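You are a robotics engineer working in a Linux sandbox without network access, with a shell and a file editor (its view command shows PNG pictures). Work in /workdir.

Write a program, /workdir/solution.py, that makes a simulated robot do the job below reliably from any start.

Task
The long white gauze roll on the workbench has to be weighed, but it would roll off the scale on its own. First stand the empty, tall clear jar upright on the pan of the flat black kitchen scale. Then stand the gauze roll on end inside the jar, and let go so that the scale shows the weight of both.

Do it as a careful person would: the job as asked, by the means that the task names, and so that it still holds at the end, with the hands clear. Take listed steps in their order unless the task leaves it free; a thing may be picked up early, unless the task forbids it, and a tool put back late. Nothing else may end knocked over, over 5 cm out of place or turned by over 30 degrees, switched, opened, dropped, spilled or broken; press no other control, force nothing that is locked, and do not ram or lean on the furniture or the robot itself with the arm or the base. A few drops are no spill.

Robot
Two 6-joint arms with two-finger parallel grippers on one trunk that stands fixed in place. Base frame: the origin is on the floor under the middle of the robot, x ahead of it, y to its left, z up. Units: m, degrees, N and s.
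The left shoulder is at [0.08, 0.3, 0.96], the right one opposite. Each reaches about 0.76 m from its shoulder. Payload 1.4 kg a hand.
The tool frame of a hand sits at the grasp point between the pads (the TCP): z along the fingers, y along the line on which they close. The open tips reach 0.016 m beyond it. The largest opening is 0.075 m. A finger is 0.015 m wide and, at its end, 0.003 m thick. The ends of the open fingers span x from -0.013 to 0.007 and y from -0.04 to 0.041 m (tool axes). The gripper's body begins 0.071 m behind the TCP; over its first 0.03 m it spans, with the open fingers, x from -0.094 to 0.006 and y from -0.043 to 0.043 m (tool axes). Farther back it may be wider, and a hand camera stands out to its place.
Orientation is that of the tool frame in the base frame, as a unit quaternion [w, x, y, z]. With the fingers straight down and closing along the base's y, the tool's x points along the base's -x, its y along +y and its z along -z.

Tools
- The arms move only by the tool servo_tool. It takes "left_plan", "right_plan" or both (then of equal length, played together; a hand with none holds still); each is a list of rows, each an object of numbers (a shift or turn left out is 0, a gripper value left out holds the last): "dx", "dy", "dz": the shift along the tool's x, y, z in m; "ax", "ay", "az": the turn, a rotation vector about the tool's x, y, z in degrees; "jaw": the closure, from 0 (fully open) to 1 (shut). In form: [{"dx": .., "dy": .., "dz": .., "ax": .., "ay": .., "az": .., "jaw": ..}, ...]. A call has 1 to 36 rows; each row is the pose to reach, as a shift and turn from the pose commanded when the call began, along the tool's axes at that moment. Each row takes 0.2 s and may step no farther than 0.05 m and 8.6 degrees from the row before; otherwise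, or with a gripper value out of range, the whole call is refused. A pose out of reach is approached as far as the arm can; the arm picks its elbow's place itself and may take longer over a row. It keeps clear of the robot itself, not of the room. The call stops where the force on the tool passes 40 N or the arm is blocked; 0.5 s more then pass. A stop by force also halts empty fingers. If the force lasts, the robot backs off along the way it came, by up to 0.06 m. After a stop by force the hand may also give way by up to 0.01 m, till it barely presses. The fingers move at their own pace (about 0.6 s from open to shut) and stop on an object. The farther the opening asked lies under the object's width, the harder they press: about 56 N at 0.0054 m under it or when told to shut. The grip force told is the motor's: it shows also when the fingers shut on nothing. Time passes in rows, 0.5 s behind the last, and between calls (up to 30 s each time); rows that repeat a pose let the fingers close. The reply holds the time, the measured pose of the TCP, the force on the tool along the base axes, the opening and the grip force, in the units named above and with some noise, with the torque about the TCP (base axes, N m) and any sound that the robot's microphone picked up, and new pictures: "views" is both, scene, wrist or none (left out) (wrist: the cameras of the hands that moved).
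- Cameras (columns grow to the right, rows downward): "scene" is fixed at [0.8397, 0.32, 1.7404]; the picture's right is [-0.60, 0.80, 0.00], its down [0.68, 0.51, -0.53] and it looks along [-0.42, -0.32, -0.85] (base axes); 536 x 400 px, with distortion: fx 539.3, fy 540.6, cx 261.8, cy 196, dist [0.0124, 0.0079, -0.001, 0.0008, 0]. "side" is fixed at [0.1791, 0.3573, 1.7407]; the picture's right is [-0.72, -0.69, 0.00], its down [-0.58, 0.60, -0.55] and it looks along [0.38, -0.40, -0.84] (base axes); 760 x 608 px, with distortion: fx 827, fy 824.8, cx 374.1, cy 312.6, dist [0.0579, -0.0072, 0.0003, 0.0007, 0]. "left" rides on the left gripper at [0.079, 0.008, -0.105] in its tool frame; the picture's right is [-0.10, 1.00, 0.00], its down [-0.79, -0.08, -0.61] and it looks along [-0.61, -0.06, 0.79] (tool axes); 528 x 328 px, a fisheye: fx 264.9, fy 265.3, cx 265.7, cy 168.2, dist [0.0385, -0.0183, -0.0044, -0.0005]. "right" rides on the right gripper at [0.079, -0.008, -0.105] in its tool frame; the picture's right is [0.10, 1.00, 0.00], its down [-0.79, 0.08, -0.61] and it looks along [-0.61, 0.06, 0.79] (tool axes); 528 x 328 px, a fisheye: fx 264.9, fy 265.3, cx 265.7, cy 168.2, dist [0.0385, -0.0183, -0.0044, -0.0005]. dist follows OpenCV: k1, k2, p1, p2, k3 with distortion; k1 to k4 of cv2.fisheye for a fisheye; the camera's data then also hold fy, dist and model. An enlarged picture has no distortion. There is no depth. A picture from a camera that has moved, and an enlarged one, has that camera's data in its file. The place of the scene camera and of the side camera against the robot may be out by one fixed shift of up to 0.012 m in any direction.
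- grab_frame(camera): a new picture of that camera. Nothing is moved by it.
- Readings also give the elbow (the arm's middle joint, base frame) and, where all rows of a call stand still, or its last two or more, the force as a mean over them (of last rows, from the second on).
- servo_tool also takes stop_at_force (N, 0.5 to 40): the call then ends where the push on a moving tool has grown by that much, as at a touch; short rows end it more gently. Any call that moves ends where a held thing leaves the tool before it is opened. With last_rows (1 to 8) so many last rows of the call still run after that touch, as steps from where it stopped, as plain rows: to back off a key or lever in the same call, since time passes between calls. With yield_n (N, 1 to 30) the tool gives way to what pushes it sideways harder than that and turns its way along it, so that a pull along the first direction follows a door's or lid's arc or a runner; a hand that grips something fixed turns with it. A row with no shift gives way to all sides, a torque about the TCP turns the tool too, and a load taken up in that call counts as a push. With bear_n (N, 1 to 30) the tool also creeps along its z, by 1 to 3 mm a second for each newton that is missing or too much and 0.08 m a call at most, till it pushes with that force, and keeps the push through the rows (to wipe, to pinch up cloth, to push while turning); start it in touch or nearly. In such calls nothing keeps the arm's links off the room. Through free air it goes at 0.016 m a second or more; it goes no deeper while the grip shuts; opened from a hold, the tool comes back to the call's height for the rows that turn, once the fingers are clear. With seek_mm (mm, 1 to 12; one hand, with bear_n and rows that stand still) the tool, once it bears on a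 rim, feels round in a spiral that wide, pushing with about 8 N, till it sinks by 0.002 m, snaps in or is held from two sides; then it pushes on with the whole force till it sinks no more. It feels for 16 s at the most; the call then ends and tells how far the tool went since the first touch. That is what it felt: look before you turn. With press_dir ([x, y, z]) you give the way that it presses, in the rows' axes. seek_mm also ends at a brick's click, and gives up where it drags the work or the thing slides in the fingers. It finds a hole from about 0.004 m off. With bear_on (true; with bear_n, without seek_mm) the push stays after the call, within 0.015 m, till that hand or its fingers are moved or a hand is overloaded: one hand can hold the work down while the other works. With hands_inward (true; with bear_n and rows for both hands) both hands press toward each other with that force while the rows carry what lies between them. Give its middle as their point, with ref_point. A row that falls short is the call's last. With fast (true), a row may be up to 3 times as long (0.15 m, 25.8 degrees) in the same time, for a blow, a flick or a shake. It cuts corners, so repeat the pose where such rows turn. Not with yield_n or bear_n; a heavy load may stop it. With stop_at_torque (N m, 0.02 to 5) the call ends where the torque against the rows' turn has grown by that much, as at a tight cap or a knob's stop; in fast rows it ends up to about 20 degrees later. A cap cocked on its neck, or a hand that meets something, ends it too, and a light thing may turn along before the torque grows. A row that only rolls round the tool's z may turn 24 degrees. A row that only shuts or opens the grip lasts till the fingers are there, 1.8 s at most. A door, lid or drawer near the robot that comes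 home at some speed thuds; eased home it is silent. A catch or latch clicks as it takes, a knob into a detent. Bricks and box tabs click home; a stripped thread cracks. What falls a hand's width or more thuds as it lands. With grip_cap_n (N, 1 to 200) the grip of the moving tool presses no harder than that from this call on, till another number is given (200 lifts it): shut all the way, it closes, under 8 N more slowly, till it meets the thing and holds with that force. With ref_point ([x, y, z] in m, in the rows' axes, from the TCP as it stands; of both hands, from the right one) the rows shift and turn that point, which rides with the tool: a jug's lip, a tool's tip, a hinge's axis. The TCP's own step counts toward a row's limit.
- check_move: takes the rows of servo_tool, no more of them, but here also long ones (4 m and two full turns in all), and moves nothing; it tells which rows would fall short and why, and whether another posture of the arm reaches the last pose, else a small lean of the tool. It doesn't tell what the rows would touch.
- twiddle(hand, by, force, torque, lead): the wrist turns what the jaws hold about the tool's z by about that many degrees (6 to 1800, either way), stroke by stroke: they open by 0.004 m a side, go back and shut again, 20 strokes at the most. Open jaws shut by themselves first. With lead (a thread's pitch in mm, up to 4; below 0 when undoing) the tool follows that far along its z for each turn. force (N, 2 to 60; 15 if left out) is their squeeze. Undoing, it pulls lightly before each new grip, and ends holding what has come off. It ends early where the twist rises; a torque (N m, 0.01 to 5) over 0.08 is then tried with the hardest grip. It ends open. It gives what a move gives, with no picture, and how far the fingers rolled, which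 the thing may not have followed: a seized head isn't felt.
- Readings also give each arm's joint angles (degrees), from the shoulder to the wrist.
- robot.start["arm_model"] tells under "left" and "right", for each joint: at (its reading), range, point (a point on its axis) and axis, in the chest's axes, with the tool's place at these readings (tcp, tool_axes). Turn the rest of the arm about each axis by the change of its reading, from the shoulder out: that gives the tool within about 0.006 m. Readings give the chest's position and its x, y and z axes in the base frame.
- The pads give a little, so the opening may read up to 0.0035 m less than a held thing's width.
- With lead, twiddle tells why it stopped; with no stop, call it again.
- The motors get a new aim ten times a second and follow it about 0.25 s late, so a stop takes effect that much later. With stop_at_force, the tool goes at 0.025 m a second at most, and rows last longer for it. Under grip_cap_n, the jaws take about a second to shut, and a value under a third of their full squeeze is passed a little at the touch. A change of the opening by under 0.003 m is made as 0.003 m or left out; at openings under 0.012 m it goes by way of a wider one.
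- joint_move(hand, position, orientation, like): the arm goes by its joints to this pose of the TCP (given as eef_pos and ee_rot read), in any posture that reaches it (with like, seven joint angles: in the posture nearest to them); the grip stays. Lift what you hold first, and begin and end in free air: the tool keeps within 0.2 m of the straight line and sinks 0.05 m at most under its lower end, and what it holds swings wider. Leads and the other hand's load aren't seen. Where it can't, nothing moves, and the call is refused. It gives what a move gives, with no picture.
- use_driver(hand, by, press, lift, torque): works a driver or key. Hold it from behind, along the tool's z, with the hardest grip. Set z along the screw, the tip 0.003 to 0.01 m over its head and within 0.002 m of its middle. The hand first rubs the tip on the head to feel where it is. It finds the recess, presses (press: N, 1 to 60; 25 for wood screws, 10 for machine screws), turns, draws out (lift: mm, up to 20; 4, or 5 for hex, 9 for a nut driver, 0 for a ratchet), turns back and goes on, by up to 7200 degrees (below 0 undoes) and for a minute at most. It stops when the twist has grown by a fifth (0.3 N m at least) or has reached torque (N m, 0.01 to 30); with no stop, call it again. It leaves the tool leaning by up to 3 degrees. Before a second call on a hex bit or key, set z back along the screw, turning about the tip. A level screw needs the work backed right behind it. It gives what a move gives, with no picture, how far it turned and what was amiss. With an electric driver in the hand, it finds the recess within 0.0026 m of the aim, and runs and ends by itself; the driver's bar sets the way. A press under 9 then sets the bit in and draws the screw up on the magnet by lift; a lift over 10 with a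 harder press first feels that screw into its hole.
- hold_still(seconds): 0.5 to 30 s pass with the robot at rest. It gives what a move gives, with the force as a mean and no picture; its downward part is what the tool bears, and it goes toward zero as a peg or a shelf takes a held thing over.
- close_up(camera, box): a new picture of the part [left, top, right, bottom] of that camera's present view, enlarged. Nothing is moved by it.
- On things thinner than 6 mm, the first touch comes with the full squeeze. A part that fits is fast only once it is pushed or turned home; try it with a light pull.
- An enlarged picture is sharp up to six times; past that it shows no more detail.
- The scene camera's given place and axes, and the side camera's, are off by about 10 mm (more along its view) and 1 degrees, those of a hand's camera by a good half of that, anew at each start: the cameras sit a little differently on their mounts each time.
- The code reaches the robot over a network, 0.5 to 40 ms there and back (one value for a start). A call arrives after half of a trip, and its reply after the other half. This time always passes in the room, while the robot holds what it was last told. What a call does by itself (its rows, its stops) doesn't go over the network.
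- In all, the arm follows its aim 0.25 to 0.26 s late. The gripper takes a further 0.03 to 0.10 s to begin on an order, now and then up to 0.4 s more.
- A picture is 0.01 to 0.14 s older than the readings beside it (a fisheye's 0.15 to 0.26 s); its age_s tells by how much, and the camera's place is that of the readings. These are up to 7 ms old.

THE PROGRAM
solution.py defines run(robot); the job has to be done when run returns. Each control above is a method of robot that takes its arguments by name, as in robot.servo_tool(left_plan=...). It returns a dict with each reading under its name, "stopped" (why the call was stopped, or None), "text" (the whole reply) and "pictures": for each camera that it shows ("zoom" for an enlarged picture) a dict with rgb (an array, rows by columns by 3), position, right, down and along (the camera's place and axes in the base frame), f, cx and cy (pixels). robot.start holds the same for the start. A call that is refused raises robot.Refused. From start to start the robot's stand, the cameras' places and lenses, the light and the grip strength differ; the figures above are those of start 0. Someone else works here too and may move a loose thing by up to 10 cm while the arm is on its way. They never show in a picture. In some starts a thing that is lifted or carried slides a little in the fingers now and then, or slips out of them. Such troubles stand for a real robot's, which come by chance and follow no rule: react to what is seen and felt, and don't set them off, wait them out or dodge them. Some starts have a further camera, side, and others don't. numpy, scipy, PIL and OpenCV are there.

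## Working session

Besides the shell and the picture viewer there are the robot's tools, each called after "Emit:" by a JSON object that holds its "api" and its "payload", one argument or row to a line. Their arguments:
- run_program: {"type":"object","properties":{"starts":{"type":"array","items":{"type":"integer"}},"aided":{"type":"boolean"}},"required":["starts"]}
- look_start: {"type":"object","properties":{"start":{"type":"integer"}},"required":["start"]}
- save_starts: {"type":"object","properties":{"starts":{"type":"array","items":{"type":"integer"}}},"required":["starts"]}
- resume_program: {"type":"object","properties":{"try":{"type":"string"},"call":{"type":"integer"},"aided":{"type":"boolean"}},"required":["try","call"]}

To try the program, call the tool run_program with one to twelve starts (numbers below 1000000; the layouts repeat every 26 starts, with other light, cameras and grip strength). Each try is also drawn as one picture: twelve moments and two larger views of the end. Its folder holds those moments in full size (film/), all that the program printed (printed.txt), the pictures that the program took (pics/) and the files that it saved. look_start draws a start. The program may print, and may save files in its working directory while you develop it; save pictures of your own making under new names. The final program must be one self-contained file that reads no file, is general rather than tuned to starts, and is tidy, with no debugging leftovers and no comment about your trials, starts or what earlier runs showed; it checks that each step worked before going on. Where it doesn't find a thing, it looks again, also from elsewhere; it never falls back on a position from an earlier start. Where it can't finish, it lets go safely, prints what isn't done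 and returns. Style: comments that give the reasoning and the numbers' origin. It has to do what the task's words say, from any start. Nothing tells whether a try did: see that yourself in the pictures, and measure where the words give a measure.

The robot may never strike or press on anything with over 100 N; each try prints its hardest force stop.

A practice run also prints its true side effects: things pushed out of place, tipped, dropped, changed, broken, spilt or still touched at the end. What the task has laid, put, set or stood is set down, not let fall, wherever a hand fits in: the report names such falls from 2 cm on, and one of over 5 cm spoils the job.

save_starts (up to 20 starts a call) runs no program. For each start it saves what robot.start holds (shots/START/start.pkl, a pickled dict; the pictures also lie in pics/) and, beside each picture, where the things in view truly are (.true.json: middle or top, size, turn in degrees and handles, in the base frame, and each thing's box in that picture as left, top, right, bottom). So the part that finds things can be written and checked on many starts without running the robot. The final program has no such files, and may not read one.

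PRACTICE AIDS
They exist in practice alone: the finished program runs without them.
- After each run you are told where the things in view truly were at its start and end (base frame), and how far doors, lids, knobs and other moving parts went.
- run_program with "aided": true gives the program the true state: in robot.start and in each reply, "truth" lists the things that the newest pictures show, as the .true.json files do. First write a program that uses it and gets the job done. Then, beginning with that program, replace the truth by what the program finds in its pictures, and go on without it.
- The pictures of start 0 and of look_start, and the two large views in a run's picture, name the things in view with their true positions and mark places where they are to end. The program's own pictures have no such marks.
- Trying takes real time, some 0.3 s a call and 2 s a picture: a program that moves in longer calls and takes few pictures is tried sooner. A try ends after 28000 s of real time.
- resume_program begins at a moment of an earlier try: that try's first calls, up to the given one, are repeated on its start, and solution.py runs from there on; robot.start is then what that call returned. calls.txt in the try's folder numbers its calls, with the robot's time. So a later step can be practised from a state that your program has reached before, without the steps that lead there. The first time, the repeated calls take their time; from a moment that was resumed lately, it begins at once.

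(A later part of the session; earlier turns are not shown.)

```bash
cd /workdir && ls && ls runs && wc -l src/*.py && cat build.sh && cat src/p1_see.py
```

```text
__pycache__
aid1.py
an1.py
brief.sh
build.sh
chkfing.py
common.py
fitfing.py
fitprof.py
fitprof2.py
fits.py
geo.py
geo0.py
jar.py
jartruth.pkl
kin.py
lib0.py
lib1.py
mod.py
o1.txt
o2.txt
pics
quiet.py
rect.py
runs
shots
show.py
solution.py
src
start0
t_cal.py
t_jar.py
t_jar2.py
t_jar3.py
t_jar4.py
t_m.py
t_r.py
t_reg.py
t_see.py
v
vis.py
003_start3
004_start3
005_start3
006_start3
007_start0
007_start1
007_start13
007_start19
007_start2
007_start4
007_start6
007_start9
008_start1
009_start13
009_start34
009_start4
   57 src/dev.py
  370 src/p1_see.py
  211 src/p2_arm.py
  405 src/p3_job.py
 1043 total
#!/bin/bash
# build.sh [PEEK] [NO_SIDE]
cd /workdir; cat src/p1_see.py src/p2_arm.py src/p3_job.py src/dev.py > solution.py; echo "PEEK, NO_SIDE = ${1:-1}, ${2:-1}" >> solution.py; python3 -m py_compile solution.py && wc -l solution.py
"""Weigh the gauze roll: stand the clear jar on the scale's pan, then stand the roll in the jar."""
from collections import namedtuple

import cv2
import numpy as np
from scipy.spatial.transform import Rotation, Slerp

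UP = np.array([0.0, 0.0, 1.0])

BENCH = 0.82
JAR_HEIGHT, JAR_RADIUS, JAR_NECK, JAR_FOOT, JAR_FLOOR = 0.172, 0.052, 0.0435, 0.048, 0.004
JAR_PROFILE = ((JAR_NECK, 0.0), (JAR_NECK, 0.0205), (JAR_RADIUS, 0.038), (JAR_RADIUS, 0.166), (JAR_FOOT, JAR_HEIGHT))
ROLL_LENGTH, ROLL_RADIUS = 0.235, 0.0128
SCALE_HALF, SCALE_CORNER, SCALE_TOP = (0.085, 0.11), 0.02, BENCH + 0.018
PAN_SHIFT, PAN_HALF = 0.019, 0.07
Tub = namedtuple("Tub", "radius top hue")
TUBS = {"pink tub": Tub(0.0485, BENCH + 0.105, (1.0, -0.5, -0.5)),
        "magenta tub": Tub(0.07, BENCH + 0.155, (0.5, -1.0, 0.5))}

Sighting = namedtuple("Sighting", "score place axis")


def unit(v):
    return v / np.linalg.norm(v, axis=-1, keepdims=True)


def heading(angle):
    return np.stack([np.cos(angle), np.sin(angle), np.zeros_like(angle)], -1)


def leaning(slopes):
    return unit(np.concatenate([slopes, np.ones_like(slopes[..., :1])], -1))


def turn_by(vector):
    return Rotation.from_rotvec(vector).as_matrix()


def turn_between(a, b):
    hinge = np.cross(a, b)
    return turn_by(hinge * np.arctan2(np.linalg.norm(hinge), a @ b) / (np.linalg.norm(hinge) + 1e-12))


def degrees_between(a, b):
    return np.degrees(np.arccos(np.clip(a @ b, -1, 1)))


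def apart(a, b):
    return np.linalg.norm((a - b)[..., :2], axis=-1)


def at_height(place, z):
    return np.array([place[0], place[1], z])


class View:
    DIRECTIONS = 24

    def __init__(self, picture):
        self.lens = picture
        self.height, self.width = picture["rgb"].shape[:2]
        self.eye = np.array(picture["position"], float)
        self.axes = Rotation.from_matrix([picture["right"], picture["down"], picture["along"]]).as_matrix()
        self.tones = np.log(cv2.GaussianBlur(picture["rgb"].astype(np.float32), (0, 0), 0.9) + 12)
        self.fine_edges, self.edge_maps = None, {}

    def correct(self, turn, offset, pivot):
        self.eye = pivot + offset + turn @ (self.eye - pivot)
        self.axes = self.axes @ turn.T

    def pixel(self, points):
        lens = self.lens
        x, y, z = np.moveaxis(((points - self.eye) @ self.axes.T).astype(np.float32), -1, 0)
        z = np.maximum(z, 1e-3)
        k = [float(c) for c in lens.get("dist", ())]
        if lens.get("model") == "fisheye":
            r = np.hypot(x, y) + 1e-9
            t = np.arctan2(r, z)
            s = t * t
            gain = t * (1 + s * (k[0] + s * (k[1] + s * (k[2] + s * k[3])))) / r
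            x, y = x * gain, y * gain
        else:
            x, y = x / z, y / z
            if k:
                s = np.minimum(x * x + y * y, 1.0)
                gain = 1 + s * (k[0] + s * (k[1] + s * k[4]))
                x, y = (x * gain + 2 * k[2] * x * y + k[3] * (s + 2 * x * x),
                        y * gain + 2 * k[3] * x * y + k[2] * (s + 2 * y * y))
        return x * lens["f"] + lens["cx"], y * lens.get("fy", lens["f"]) + lens["cy"]

    def shows(self, u, v):
        return (u >= 1) & (u < self.width - 2) & (v >= 1) & (v < self.height - 2)

    def pixels_for(self, length, place):
        return length * self.lens["f"] / np.linalg.norm(place - self.eye)

    def blur_for(self, length, place):
        return int(2 ** np.clip(np.round(np.log2(self.pixels_for(length, place))), 0, 4))

    def tone(self, points):
        u, v = self.pixel(points)
        seen = self.shows(u, v)
        return self.tones[((v + 0.5) * seen).astype(int), ((u + 0.5) * seen).astype(int)], seen

    def edge_map(self, blur):
        if self.fine_edges is None:
            gx, gy = cv2.Scharr(self.tones, -1, 1, 0) / 32, cv2.Scharr(self.tones, -1, 0, 1) / 32
            xx, yy, xy = (cv2.GaussianBlur(a.sum(2), (0, 0), 0.6) for a in (gx * gx, gy * gy, gx * gy))
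            grain = 6 * float(np.percentile(xx + yy, 30)) + 2e-5
            strength = np.hypot(xx - yy, 2 * xy) / (xx + yy + grain)
            twice = np.arctan2(2 * xy, xx - yy)
            self.fine_edges = [strength * np.exp(4 * (np.cos(twice - 2 * np.pi * k / self.DIRECTIONS) - 1))
                               for k in range(self.DIRECTIONS)]
        if blur not in self.edge_maps:
            shrink = max(1, blur // 2)
            layers = []
            for layer in self.fine_edges:
                small = cv2.resize(layer, None, fx=1 / shrink, fy=1 / shrink, interpolation=cv2.INTER_AREA)
                layers.append(cv2.GaussianBlur(small, (0, 0), blur / shrink)
                              - cv2.GaussianBlur(small, (0, 0), (2 * blur + 3) / shrink))
            self.edge_maps[blur] = np.pad(np.stack(layers), ((0, 0), (0, 2), (0, 2))), shrink
        return self.edge_maps[blur]

    def edge(self, points, tangents, blur):
        layers, shrink = self.edge_map(blur)
        u, v = self.pixel(points)
        u2, v2 = self.pixel(points + 0.002 * tangents)
        seen = self.shows(u, v)
        k = np.rint((np.arctan2(v2 - v, u2 - u) / np.pi + 0.5) * self.DIRECTIONS).astype(int) % self.DIRECTIONS
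        u, v = (np.maximum((c + 0.5) / shrink - 0.5, 0) * seen for c in (u, v))
        j, i = u.astype(int), v.astype(int)
        a, b = u - j, v - i
        rows, columns = layers.shape[1:]
        n, e = (k * rows + i) * columns + j, layers.ravel()
        return (e[n] * (1 - a) + e[n + 1] * a) * (1 - b) + (e[n + columns] * (1 - a) + e[n + columns + 1] * a) * b, seen


def share(values, seen):
    return (values * seen).sum(-1) / (0.5 * seen.sum(-1) + 0.5 * seen.shape[-1])


def ramp(values, low, high):
    return np.clip((values - low) / (high - low), 0, 1)


def grid(*spans):
    ticks = [np.arange(span[0], span[1] + 1e-9, span[2]) if np.ndim(span) else [span] for span in spans]
    return np.stack(np.meshgrid(*ticks, indexing="ij"), -1).reshape(-1, len(spans))


def square(middle, reach, step):
    return [(c - reach, c + reach, step) for c in middle[:2]]


def scatter(widths, count):
    return np.random.default_rng(0).standard_normal((count, len(widths))) * widths


def climb(score, start, widths, rounds=5, tries=128):
    rng = np.random.default_rng(0)
    mean = best = start
    spread = np.diag(np.square(widths))
    for _ in range(rounds):
        guesses = mean + rng.standard_normal((tries, len(mean))) @ np.linalg.cholesky(spread).T
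        guesses[0] = best
        scores = score(guesses)
        elite = guesses[np.argsort(-scores)[:tries // 8]]
        best, mean = elite[0], elite.mean(0)
        spread = 0.7 * np.cov(elite.T, bias=True) + 0.3 * spread
    return scores.max(), best


def search(score, guesses, widths, blurs, count=5):
    scores = np.concatenate([score(guesses[i:i + 3000], blurs[0]) for i in range(0, len(guesses), 3000)])
    widths, fits = np.array(widths), []
    for _ in range(count):
        x = guesses[scores.argmax()]
        scores[(np.abs(guesses - x) <= 3 * widths).all(1)] = -np.inf
        for stage, blur in enumerate(blurs):
            value, x = climb(lambda xs: score(xs, blur), x, widths / 2 ** stage)
        fits.append((value, x))
    value, x = max(fits, key=lambda fit: fit[0])
    return climb(lambda xs: score(xs, blurs[-1]), x, widths / 2 ** len(blurs), rounds=8)


def jar_outline(top, axis, eye):
    above = ((eye - top) * axis).sum(-1, keepdims=True)
    level = eye - top - above * axis
    away = np.linalg.norm(level, axis=-1, keepdims=True)
    frame = np.stack([level / away, np.cross(axis, level / away), axis], 1)
    wall = [(r0 + (r1 - r0) * t, -d0 - (d1 - d0) * t, (r0 - r1) / (d1 - d0))
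            for (r0, d0), (r1, d1), count in zip(JAR_PROFILE, JAR_PROFILE[1:], (6, 6, 12))
            for t in (np.arange(count) + 0.5) / count]
    radius, height, slope = np.array(wall).T
    grazing = (radius + slope * (above - height)) / away
    flank = np.arccos(np.clip(grazing, -1, 1))
    one = np.ones_like(away)
    rings = np.r_[np.linspace(0, 2 * np.pi, 48, endpoint=False), np.linspace(-1.2, 1.2, 12)] * one
    angle = np.hstack([rings, flank, -flank])
    r = np.r_[[JAR_NECK] * 48, [JAR_FOOT] * 12, radius, radius]
    h = np.r_[[0] * 48, [-JAR_HEIGHT] * 12, height, height]
    k = np.r_[[0] * 60, slope, slope]
    ring = np.arange(len(r)) < 60
    c, s = np.cos(angle), np.sin(angle)
    points = np.stack([r * c, r * s, h * one], -1)
    tangents = np.stack([np.where(ring, -s, k * c), np.where(ring, c, k * s), ~ring * one], -1)
    drawn = np.hstack([np.isfinite(rings), np.abs(grazing) < 1, np.abs(grazing) < 1])
    body = grid(0.0, (-0.04, 0.04, 0.02), (-0.16, -0.04, 0.03))
    return top[:, None] + points @ frame, tangents @ frame, drawn, top[:, None] + body @ frame


def jar_score(view, top, axis, blur):
    points, tangents, drawn, body = jar_outline(top, axis, view.eye)
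    edges, seen = view.edge(points, tangents, blur)
    edges, seen = (a.reshape(len(top), -1, 12) for a in (edges, seen & drawn))
    parts = (edges * seen).sum(-1) / np.maximum(seen.sum(-1), 1)
    outline = share(np.sqrt(np.maximum(parts, 0) + 0.005), seen.mean(-1)) ** 2
    tone, seen = view.tone(body)
    red, green, blue = np.moveaxis(tone, -1, 0)
    count = np.maximum(seen.sum(1), 1)
    level = np.clip((green * seen).sum(1) / count, 4.25, 4.85)[:, None]
    muted = (ramp(np.abs(green - level), 0.6, 0.3) * ramp(np.abs(red - green - 0.25), 0.55, 0.28)
             * ramp(np.abs(blue - green + 0.05), 0.44, 0.22))
    return outline * (muted * seen).sum(1) / count


def find_jar(views, around, reach, tubs, lean=0.0, favour=0.0):
    def fits(poses, blur):
        return [jar_score(view, poses[:, :3], leaning(poses[:, 3:]), view.blur_for(blur, around)) for view in views]

    def score(poses, blur):
        value = sum(fits(poses, blur)) * (1 + favour * ramp(apart(poses[:, :3], around), 0.05, 0.02))
        for name, place in tubs.items():
            value *= ramp(apart(poses[:, :3], place) - TUBS[name].radius - JAR_RADIUS, -0.05, -0.025)
        return value

    guesses = grid(*square(around, reach, 0.005), (BENCH + JAR_HEIGHT, SCALE_TOP + JAR_HEIGHT, SCALE_TOP - BENCH),
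                   (-lean, lean, 0.12), (-lean, lean, 0.12))
    blurs = (0.003, 0.0015, 0.0007) if len(views) == 1 else (0.003, 0.0015)
    _, x = search(score, guesses, [0.004, 0.004, 0.004, 0.03, 0.03], blurs, count=8)
    note("   jar views", [f[0] for f in fits(x[None], blurs[-1])])
    return Sighting(np.max(fits(x[None], blurs[-1])), x[:3], leaning(x[3:]))


def scale_face():
    (a, b), r = SCALE_HALF, SCALE_CORNER
    lines = []
    for side in (1, -1):
        for t in np.linspace(-1, 1, 8):
            lines += [(side * a, t * (b - r), 0, 1), (t * (a - r), side * b, 1, 0)]
        lines += [(side * (a - 0.29 * r), end * (b - 0.29 * r), side * 0.7, -end * 0.7) for end in (1, -1)]
        lines += [(x, -0.0865 + side * 0.012, 1, 0) for x in (-0.02, 0.0, 0.02)]
        lines.append((side * 0.0305, -0.0865, 0, 1))
    return np.hsplit(np.array(lines), 2)


SCALE_EDGES, SCALE_TANGENTS = scale_face()
SCALE_DARK = np.array([(x, y) for x in (-0.06, -0.025, 0.025, 0.06) for y in (-0.055, 0.01, 0.075)])
SCALE_LIGHT = np.array([(-0.025, -0.0865), (0.025, -0.0865), (-0.018, -0.081), (0.018, -0.092),
                        (-0.01, 0.091), (0.01, 0.091)])


def scale_frame(axis):
    return np.stack([np.cross(axis, UP), axis], -2)


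def scale_score(view, middle, axis, blur):
    frame, middle = scale_frame(axis), middle[:, None]
    edges = share(*view.edge(middle + SCALE_EDGES @ frame, SCALE_TANGENTS @ frame, blur))
    dark, dark_seen = view.tone(middle + SCALE_DARK @ frame)
    light, light_seen = view.tone(middle + SCALE_LIGHT @ frame)
    level = np.median(dark[..., 1], axis=1)[:, None]
    grey = share(ramp(np.ptp(dark, axis=-1), 0.38, 0.13), dark_seen)
    even = share(ramp(np.abs(dark[..., 1] - level), 0.38, 0.13), dark_seen)
    marks = share(ramp(light[..., 1] - level, 0, 0.6), light_seen)
    return (edges + 0.08 * marks) * np.minimum(1, 0.4 + grey * even)


def find_scale(view, around, reach):
    guesses = grid(*square(around, reach, 0.012), SCALE_TOP, (0, 6.2, 0.105))
    blurs = [view.blur_for(length, around) for length in (0.007, 0.003, 0.0015)]
    value, x = search(lambda xs, blur: scale_score(view, xs[:, :3], heading(xs[:, 3]), blur),
                      guesses, [0.008, 0.008, 1e-5, 0.06], blurs)
    return Sighting(value, x[:3], heading(x[3]))


RING = heading(np.linspace(0, 2 * np.pi, 32, endpoint=False))


def find_tub(view, around, reach, tub):
    def score(tops, blur):
        edges = share(*view.edge(tops[:, None] + tub.radius * RING, np.cross(UP, RING), blur))
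        tone, seen = view.tone(tops[:, None] + (tub.radius - 0.004) * RING)
        return edges * (ramp(tone @ tub.hue, 0.2, 0.5) * seen).sum(1) / np.maximum(seen.sum(1), 8)

    blurs = [view.blur_for(length, around) for length in (0.004, 0.0015)]
    value, x = search(score, grid(*square(around, reach, 0.005), tub.top), [0.004, 0.004, 1e-5], blurs, count=3)
    return Sighting(value, x, UP)


def roll_score(view, middle, axis, blur, lying):
    middle, axis = middle[:, None], axis[:, None]
    across = unit(np.cross(axis, view.eye - middle))
    front = np.cross(across, axis)
    line = middle + np.linspace(-0.48, 0.48, 12)[:, None] * ROLL_LENGTH * axis
    one = np.ones((12, 1))
    points, tangents = [line + ROLL_RADIUS * across, line - ROLL_RADIUS * across], [axis * one] * 2
    normals = [across * one, -across * one]
    arc = np.linspace(-0.8, 0.8, 5)[:, None]
    for outward in (axis, -axis):
        end = middle + ROLL_LENGTH / 2 * outward
        bulge = -front * np.sign(((view.eye - end) * outward).sum(-1, keepdims=True))
        points.append(end + ROLL_RADIUS * (np.sin(arc) * across + np.cos(arc) * bulge))
        tangents.append(np.cos(arc) * across - np.sin(arc) * bulge)
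        normals.append(1.5 * outward * np.ones_like(arc))
    points, tangents, normals = (np.concatenate(part, 1) for part in (points, tangents, normals))
    edges, seen = view.edge(points, tangents, blur)
    depth = max(0.004, 1.5 * blur / view.pixels_for(1.0, middle[0, 0]))
    inside, outside = view.tone(points - depth * normals)[0], view.tone(points + depth * normals)[0]
    white = ramp(np.ptp(inside, axis=-1), 0.5, 0.25) * ramp(inside[..., 2], 3.8, 4.3)
    if lying:
        white *= 0.4 + 0.6 * np.maximum(ramp(inside[..., 2] - outside[..., 2], 0, 0.25),
                                        ramp(np.ptp(outside, axis=-1) - np.ptp(inside, axis=-1), 0.1, 0.3))
    return share(edges * (0.2 + 0.8 * white), seen)


def find_lying_roll(view, around, reach, loose):
    def axis(poses):
        return unit(heading(poses[..., 3]) + poses[..., 4:] * UP)

    def score(poses, blur):
        unlikely = ((poses[:, 2] - BENCH - ROLL_RADIUS) / 0.03) ** 2 + (poses[:, 4] / 0.15) ** 2
        return roll_score(view, poses[:, :3], axis(poses), view.blur_for(blur, around), lying=True) - 0.02 * unlikely

    guesses = grid(*square(around, reach, 0.01), BENCH + ROLL_RADIUS, (0, 3.13, 0.07), 0.0)
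    free = 1.0 if loose else 1e-3
    value, x = search(score, guesses, [0.008, 0.008, 0.008 * free, 0.04, 0.04 * free], (0.004, 0.002, 0.001), count=6)
    return Sighting(value, x[:3], axis(x))


def find_upright_roll(views, foot, axis, widths):
    def pose(changes):
        direction = leaning(axis[:2] / axis[2] + changes[..., 3:])
        return foot + ROLL_LENGTH / 2 * axis + changes[..., :3], direction

    def fits(changes, blur):
        return [roll_score(view, *pose(changes), view.blur_for(blur, foot), lying=False) for view in views]

    def score(changes, blur):
        return sum(fits(changes, blur)) - 0.003 * ((changes / widths) ** 2).sum(1)

    _, x = search(score, scatter(widths, 15000), np.array(widths) / 3, (0.004, 0.002, 0.0012))
    middle, direction = pose(x)
    note("   roll views", [f[0] for f in fits(x[None], 0.0012)])
    return Sighting(np.max(fits(x[None], 0.0012)), middle - ROLL_LENGTH / 2 * direction, direction)


def finger_outline(opening):
    outer = [(0.006, y, z) for y, z in ((0.0023, 0.015), (0.0045, 0.0), (0.0073, -0.015), (0.0137, -0.03),
                                        (0.018, -0.04), (0.0219, -0.05))]
    inner = [(-0.0075, 0, 0.014), (-0.0237, 0, -0.008), (-0.0347, 0, -0.028)]
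    tip = [(0.006, 0, 0.015), (0.006, 0.003, 0.015)]
    points, tangents = [], []
    for side in (1, -1):
        for line, count in ((outer, 5), (inner, 10), (tip, 2)):
            corners = (np.array(line) + [0, opening / 2, 0]) * [1, side, 1]
            for a, b in zip(corners, corners[1:]):
                points += [a + (b - a) * t for t in (np.arange(count) + 0.5) / count]
                tangents += [unit(b - a)] * count
    return np.array(points), np.array(tangents)
```

```bash
cd /workdir && cat src/p2_arm.py
```

```text
class Setback(Exception):
    pass


class Camera:
    def __init__(self, robot, name):
        self.robot, self.name = robot, name
        self.turn, self.offset = np.eye(3), np.zeros(3)
        self.latest = None

    def pivot(self):
        return np.array(self.robot.start["pictures"][self.name]["position"], float)

    def view(self, picture):
        view = View(picture)
        view.correct(self.turn, self.offset, self.pivot())
        return view

    def look(self):
        self.latest = self.view(self.robot.grab_frame(camera=self.name)["pictures"][self.name])
        return self.latest

    def close_up(self, place, half):
        whole = self.latest
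        u, v = whole.pixel(place)
        if not whole.shows(u, v):
            return self.look()
        size = whole.pixels_for(half, place)
        box = [max(0, u - size), max(0, v - size), min(whole.width, u + size), min(whole.height, v + size)]
        return self.view(self.robot.close_up(camera=self.name, box=[int(b) for b in box])["pictures"]["zoom"])

    def register(self, points, tangents):
        view, pivot = self.latest, self.pivot() + self.offset
        widths = np.array([0.04, 0.04, 0.04, 0.02, 0.02, 0.01])

        def score(changes, blur):
            turns = turn_by(changes[:, :3])
            moved = (points - pivot - changes[:, None, 3:]) @ turns + pivot
            return share(*view.edge(moved, tangents @ turns, blur)) - 0.002 * ((changes / widths) ** 2).sum(1)

        value, x = search(score, scatter(widths, 12000), 0.35 * widths, (8, 4, 2, 1), count=4)
        note("register", self.name, value, np.degrees(x[:3]), x[3:] * 1000)
        if value > SURE["landmarks"]:
            view.correct(turn_by(x[:3]), x[3:], pivot)
            self.turn, self.offset = turn_by(x[:3]) @ self.turn, self.offset + x[3:]


def hand_axes(bearing, tilt):
    along = np.sin(np.radians(tilt)) * heading(bearing) - np.cos(np.radians(tilt)) * UP
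    closing = heading(bearing + np.pi / 2)
    return np.column_stack([np.cross(closing, along), closing, along])


class Arm(Camera):
    JOINTS = [0, 1, 3, 4, 5, 6]

    def __init__(self, robot, side):
        super().__init__(robot, side)
        model, chest = robot.start["arm_model"][side], np.array(robot.start["chest position"])
        self.home, self.limits, self.points, self.hinges = (
            np.array(model[key], float)[self.JOINTS] for key in ("at", "range", "point", "axis"))
        self.points, self.hinges = self.points + chest, unit(self.hinges)
        self.home_pose = np.array(model["tcp"]) + chest, np.array(model["tool_axes"]).T
        self.reading = robot.start
        self.held, self.least_opening = None, 0.0
        self.mount, self.finger_views = np.zeros(3), []
        self.find_mount(robot.start["pictures"][side])

    def read_pose(self):
        w, x, y, z = self.reading[self.name + "_ee_rot"]
        return np.array(self.reading[self.name + "_eef_pos"], float), Rotation.from_quat([x, y, z, w]).as_matrix()

    def pose(self):
        place, axes = self.read_pose()
        return place + self.offset, self.turn @ axes

    def pivot(self):
        return self.read_pose()[0]

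    def opening(self):
        return self.reading[self.name + "_opening"]

    def joints(self):
        return np.array(self.reading[self.name + "_joint angles"], float)[self.JOINTS]

    def view(self, picture):
        view = super().view(picture)
        view.eye += self.pose()[1] @ self.mount
        return view

    def find_mount(self, picture):
        view, (place, axes) = View(picture), self.read_pose()
        view.correct(axes.T, -place, place)
        self.finger_views.append(view)
        points, tangents = finger_outline(self.opening())
        widths = np.array([0.005, 0.004, 0.005, 0.01])

        def score(changes, blur):
            moved = points - changes[:, None, :3] + changes[:, None, 3:] * np.cross(view.axes[2], points)
            fit = np.mean([share(*each.edge(moved, tangents, blur)) for each in self.finger_views], 0)
            return fit - 0.002 * ((changes / widths) ** 2).sum(1)

        value, x = search(score, scatter(widths, 3000), widths / 3, (4, 2, 1), count=3)
        note("mount", self.name, value, x * 1000)
        if value > SURE["fingers"]:
            self.mount = x[:3]

    def forward(self, angles):
        turn, shift, points, hinges = np.eye(3), np.zeros(3), [], []
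        steps = turn_by(self.hinges * np.radians(angles - self.home)[:, None])
        for point, hinge, step in zip(self.points, self.hinges, steps):
            points.append(turn @ point + shift)
            hinges.append(turn @ hinge)
            shift, turn = shift + turn @ (point - step @ point), turn @ step
        return turn @ self.home_pose[0] + shift + self.offset, self.turn @ turn @ self.home_pose[1], np.array(points), np.array(hinges)

    def solve(self, place, axes):
        angles = self.home.copy()
        for _ in range(40):
            here, turned, points, hinges = self.forward(angles)
            error = np.r_[place - here, 0.2 * self.turn.T @ Rotation.from_matrix(axes @ turned.T).as_rotvec()]
            if np.linalg.norm(error) < 3e-4:
                return angles
            jacobian = np.vstack([np.cross(hinges, here - self.offset - points).T, 0.2 * hinges.T])
            step = np.degrees(np.linalg.solve(jacobian.T @ jacobian + 1e-4 * np.eye(6), jacobian.T @ error))
            angles += step * min(1, 20 / np.abs(step).max())
        return None

    def slack(self, *poses):
        least = np.inf
        for pose in poses:
            angles = self.solve(*pose)
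            if angles is None:
                return -np.inf
            least = min(least, (angles - self.limits[:, 0]).min(), (self.limits[:, 1] - angles).min())
        return least

    def bearing(self, place):
        x, y, _ = place - self.offset - self.points[0]
        return np.arctan2(y, x)

    def send(self, rows, **options):
        self.reading = self.robot.servo_tool(**{self.name + "_plan": rows}, **options)
        if self.held and self.opening() < self.least_opening:
            thing, self.held = self.held, None
            raise Setback(f"the {thing} slipped out of the fingers")
        if self.reading["stopped"] and "stop_at_force" not in options:
            raise Setback(f"the {self.name} arm was stopped: {self.reading['stopped']}")
        return self.reading["stopped"]

    def follow(self, poses, step=0.04, jaw=None, **options):
        here, axes = self.pose()
        places = np.array([here] + [pose[0] for pose in poses])
        turns = Rotation.from_matrix([axes] + [pose[1] for pose in poses])
        lengths = np.maximum(np.linalg.norm(np.diff(places, axis=0), axis=1) / step,
                             (turns[:-1].inv() * turns[1:]).magnitude() / np.radians(7))
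        marks = np.r_[0, np.cumsum(lengths + 1e-6)]
        ticks = np.linspace(0, marks[-1], int(np.ceil(marks[-1])) + 1)[1:]
        places = np.column_stack([np.interp(ticks, marks, column) for column in places.T])
        turns = Slerp(marks, turns)(ticks).as_matrix()
        numbers = np.hstack([(places - here) @ axes, Rotation.from_matrix(axes.T @ turns).as_rotvec(degrees=True)])
        grip = {} if jaw is None else {"jaw": jaw}
        rows = [dict(zip(("dx", "dy", "dz", "ax", "ay", "az"), row), **grip) for row in numbers.tolist()]
        stopped = self.send(rows[:36], **options)
        if len(rows) > 36 and not stopped:
            return self.follow(list(zip(places, turns))[36:], step, jaw, **options)
        return stopped

    def miss(self, pose):
        here, axes = self.pose()
        return max(np.linalg.norm(pose[0] - here), 0.1 * Rotation.from_matrix(axes.T @ pose[1]).magnitude())

    def settle(self, pose, within=0.002):
        for _ in range(4):
            if self.miss(pose) > within:
                self.follow([pose], step=0.015)
        note("settle", self.name, (self.pose()[0] - pose[0]) * 1000, self.miss(pose) * 1000)
        if self.miss(pose) > within + 0.01:
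            raise Setback(f"the {self.name} hand did not get where it was sent")

    def swing(self, pose, jaw=None):
        start, goal = self.joints(), self.solve(*pose)
        if goal is None:
            raise Setback(f"the {self.name} hand cannot reach")
        self.follow([self.forward(angles)[:2] for angles in np.linspace(start, goal, 9)[1:]], jaw=jaw)

    def shift(self, by, **options):
        place, axes = self.pose()
        return self.follow([(place + by, axes)], **options)

    def grip(self, jaw):
        self.held = None
        self.send([{"jaw": jaw}] * 5)
        return self.opening()

    def in_the_way(self, pose, eye, target):
        tcp, _, points, _ = self.forward(self.solve(*pose))
        chain = np.vstack([points[2:] + self.offset, tcp])
        body = np.linspace(chain[:-1], chain[1:], 6).reshape(-1, 3)
        return ramp(np.linalg.norm(np.cross(body - target, unit(eye - target)), axis=1).min(), 0.16, 0.06)

    def vantage(self, target, away, height, tilt, aside=0.0):
        bearing = self.bearing(target) + aside
        for more in range(0, 40, 5):
            for back in (0.0, 0.03, 0.06, 0.1):
                pose = at_height(target - (away + back) * heading(bearing), height), hand_axes(bearing, tilt + more)
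                if self.slack(pose) > 5:
                    return pose
        raise Setback(f"the {self.name} hand cannot get a view")
```

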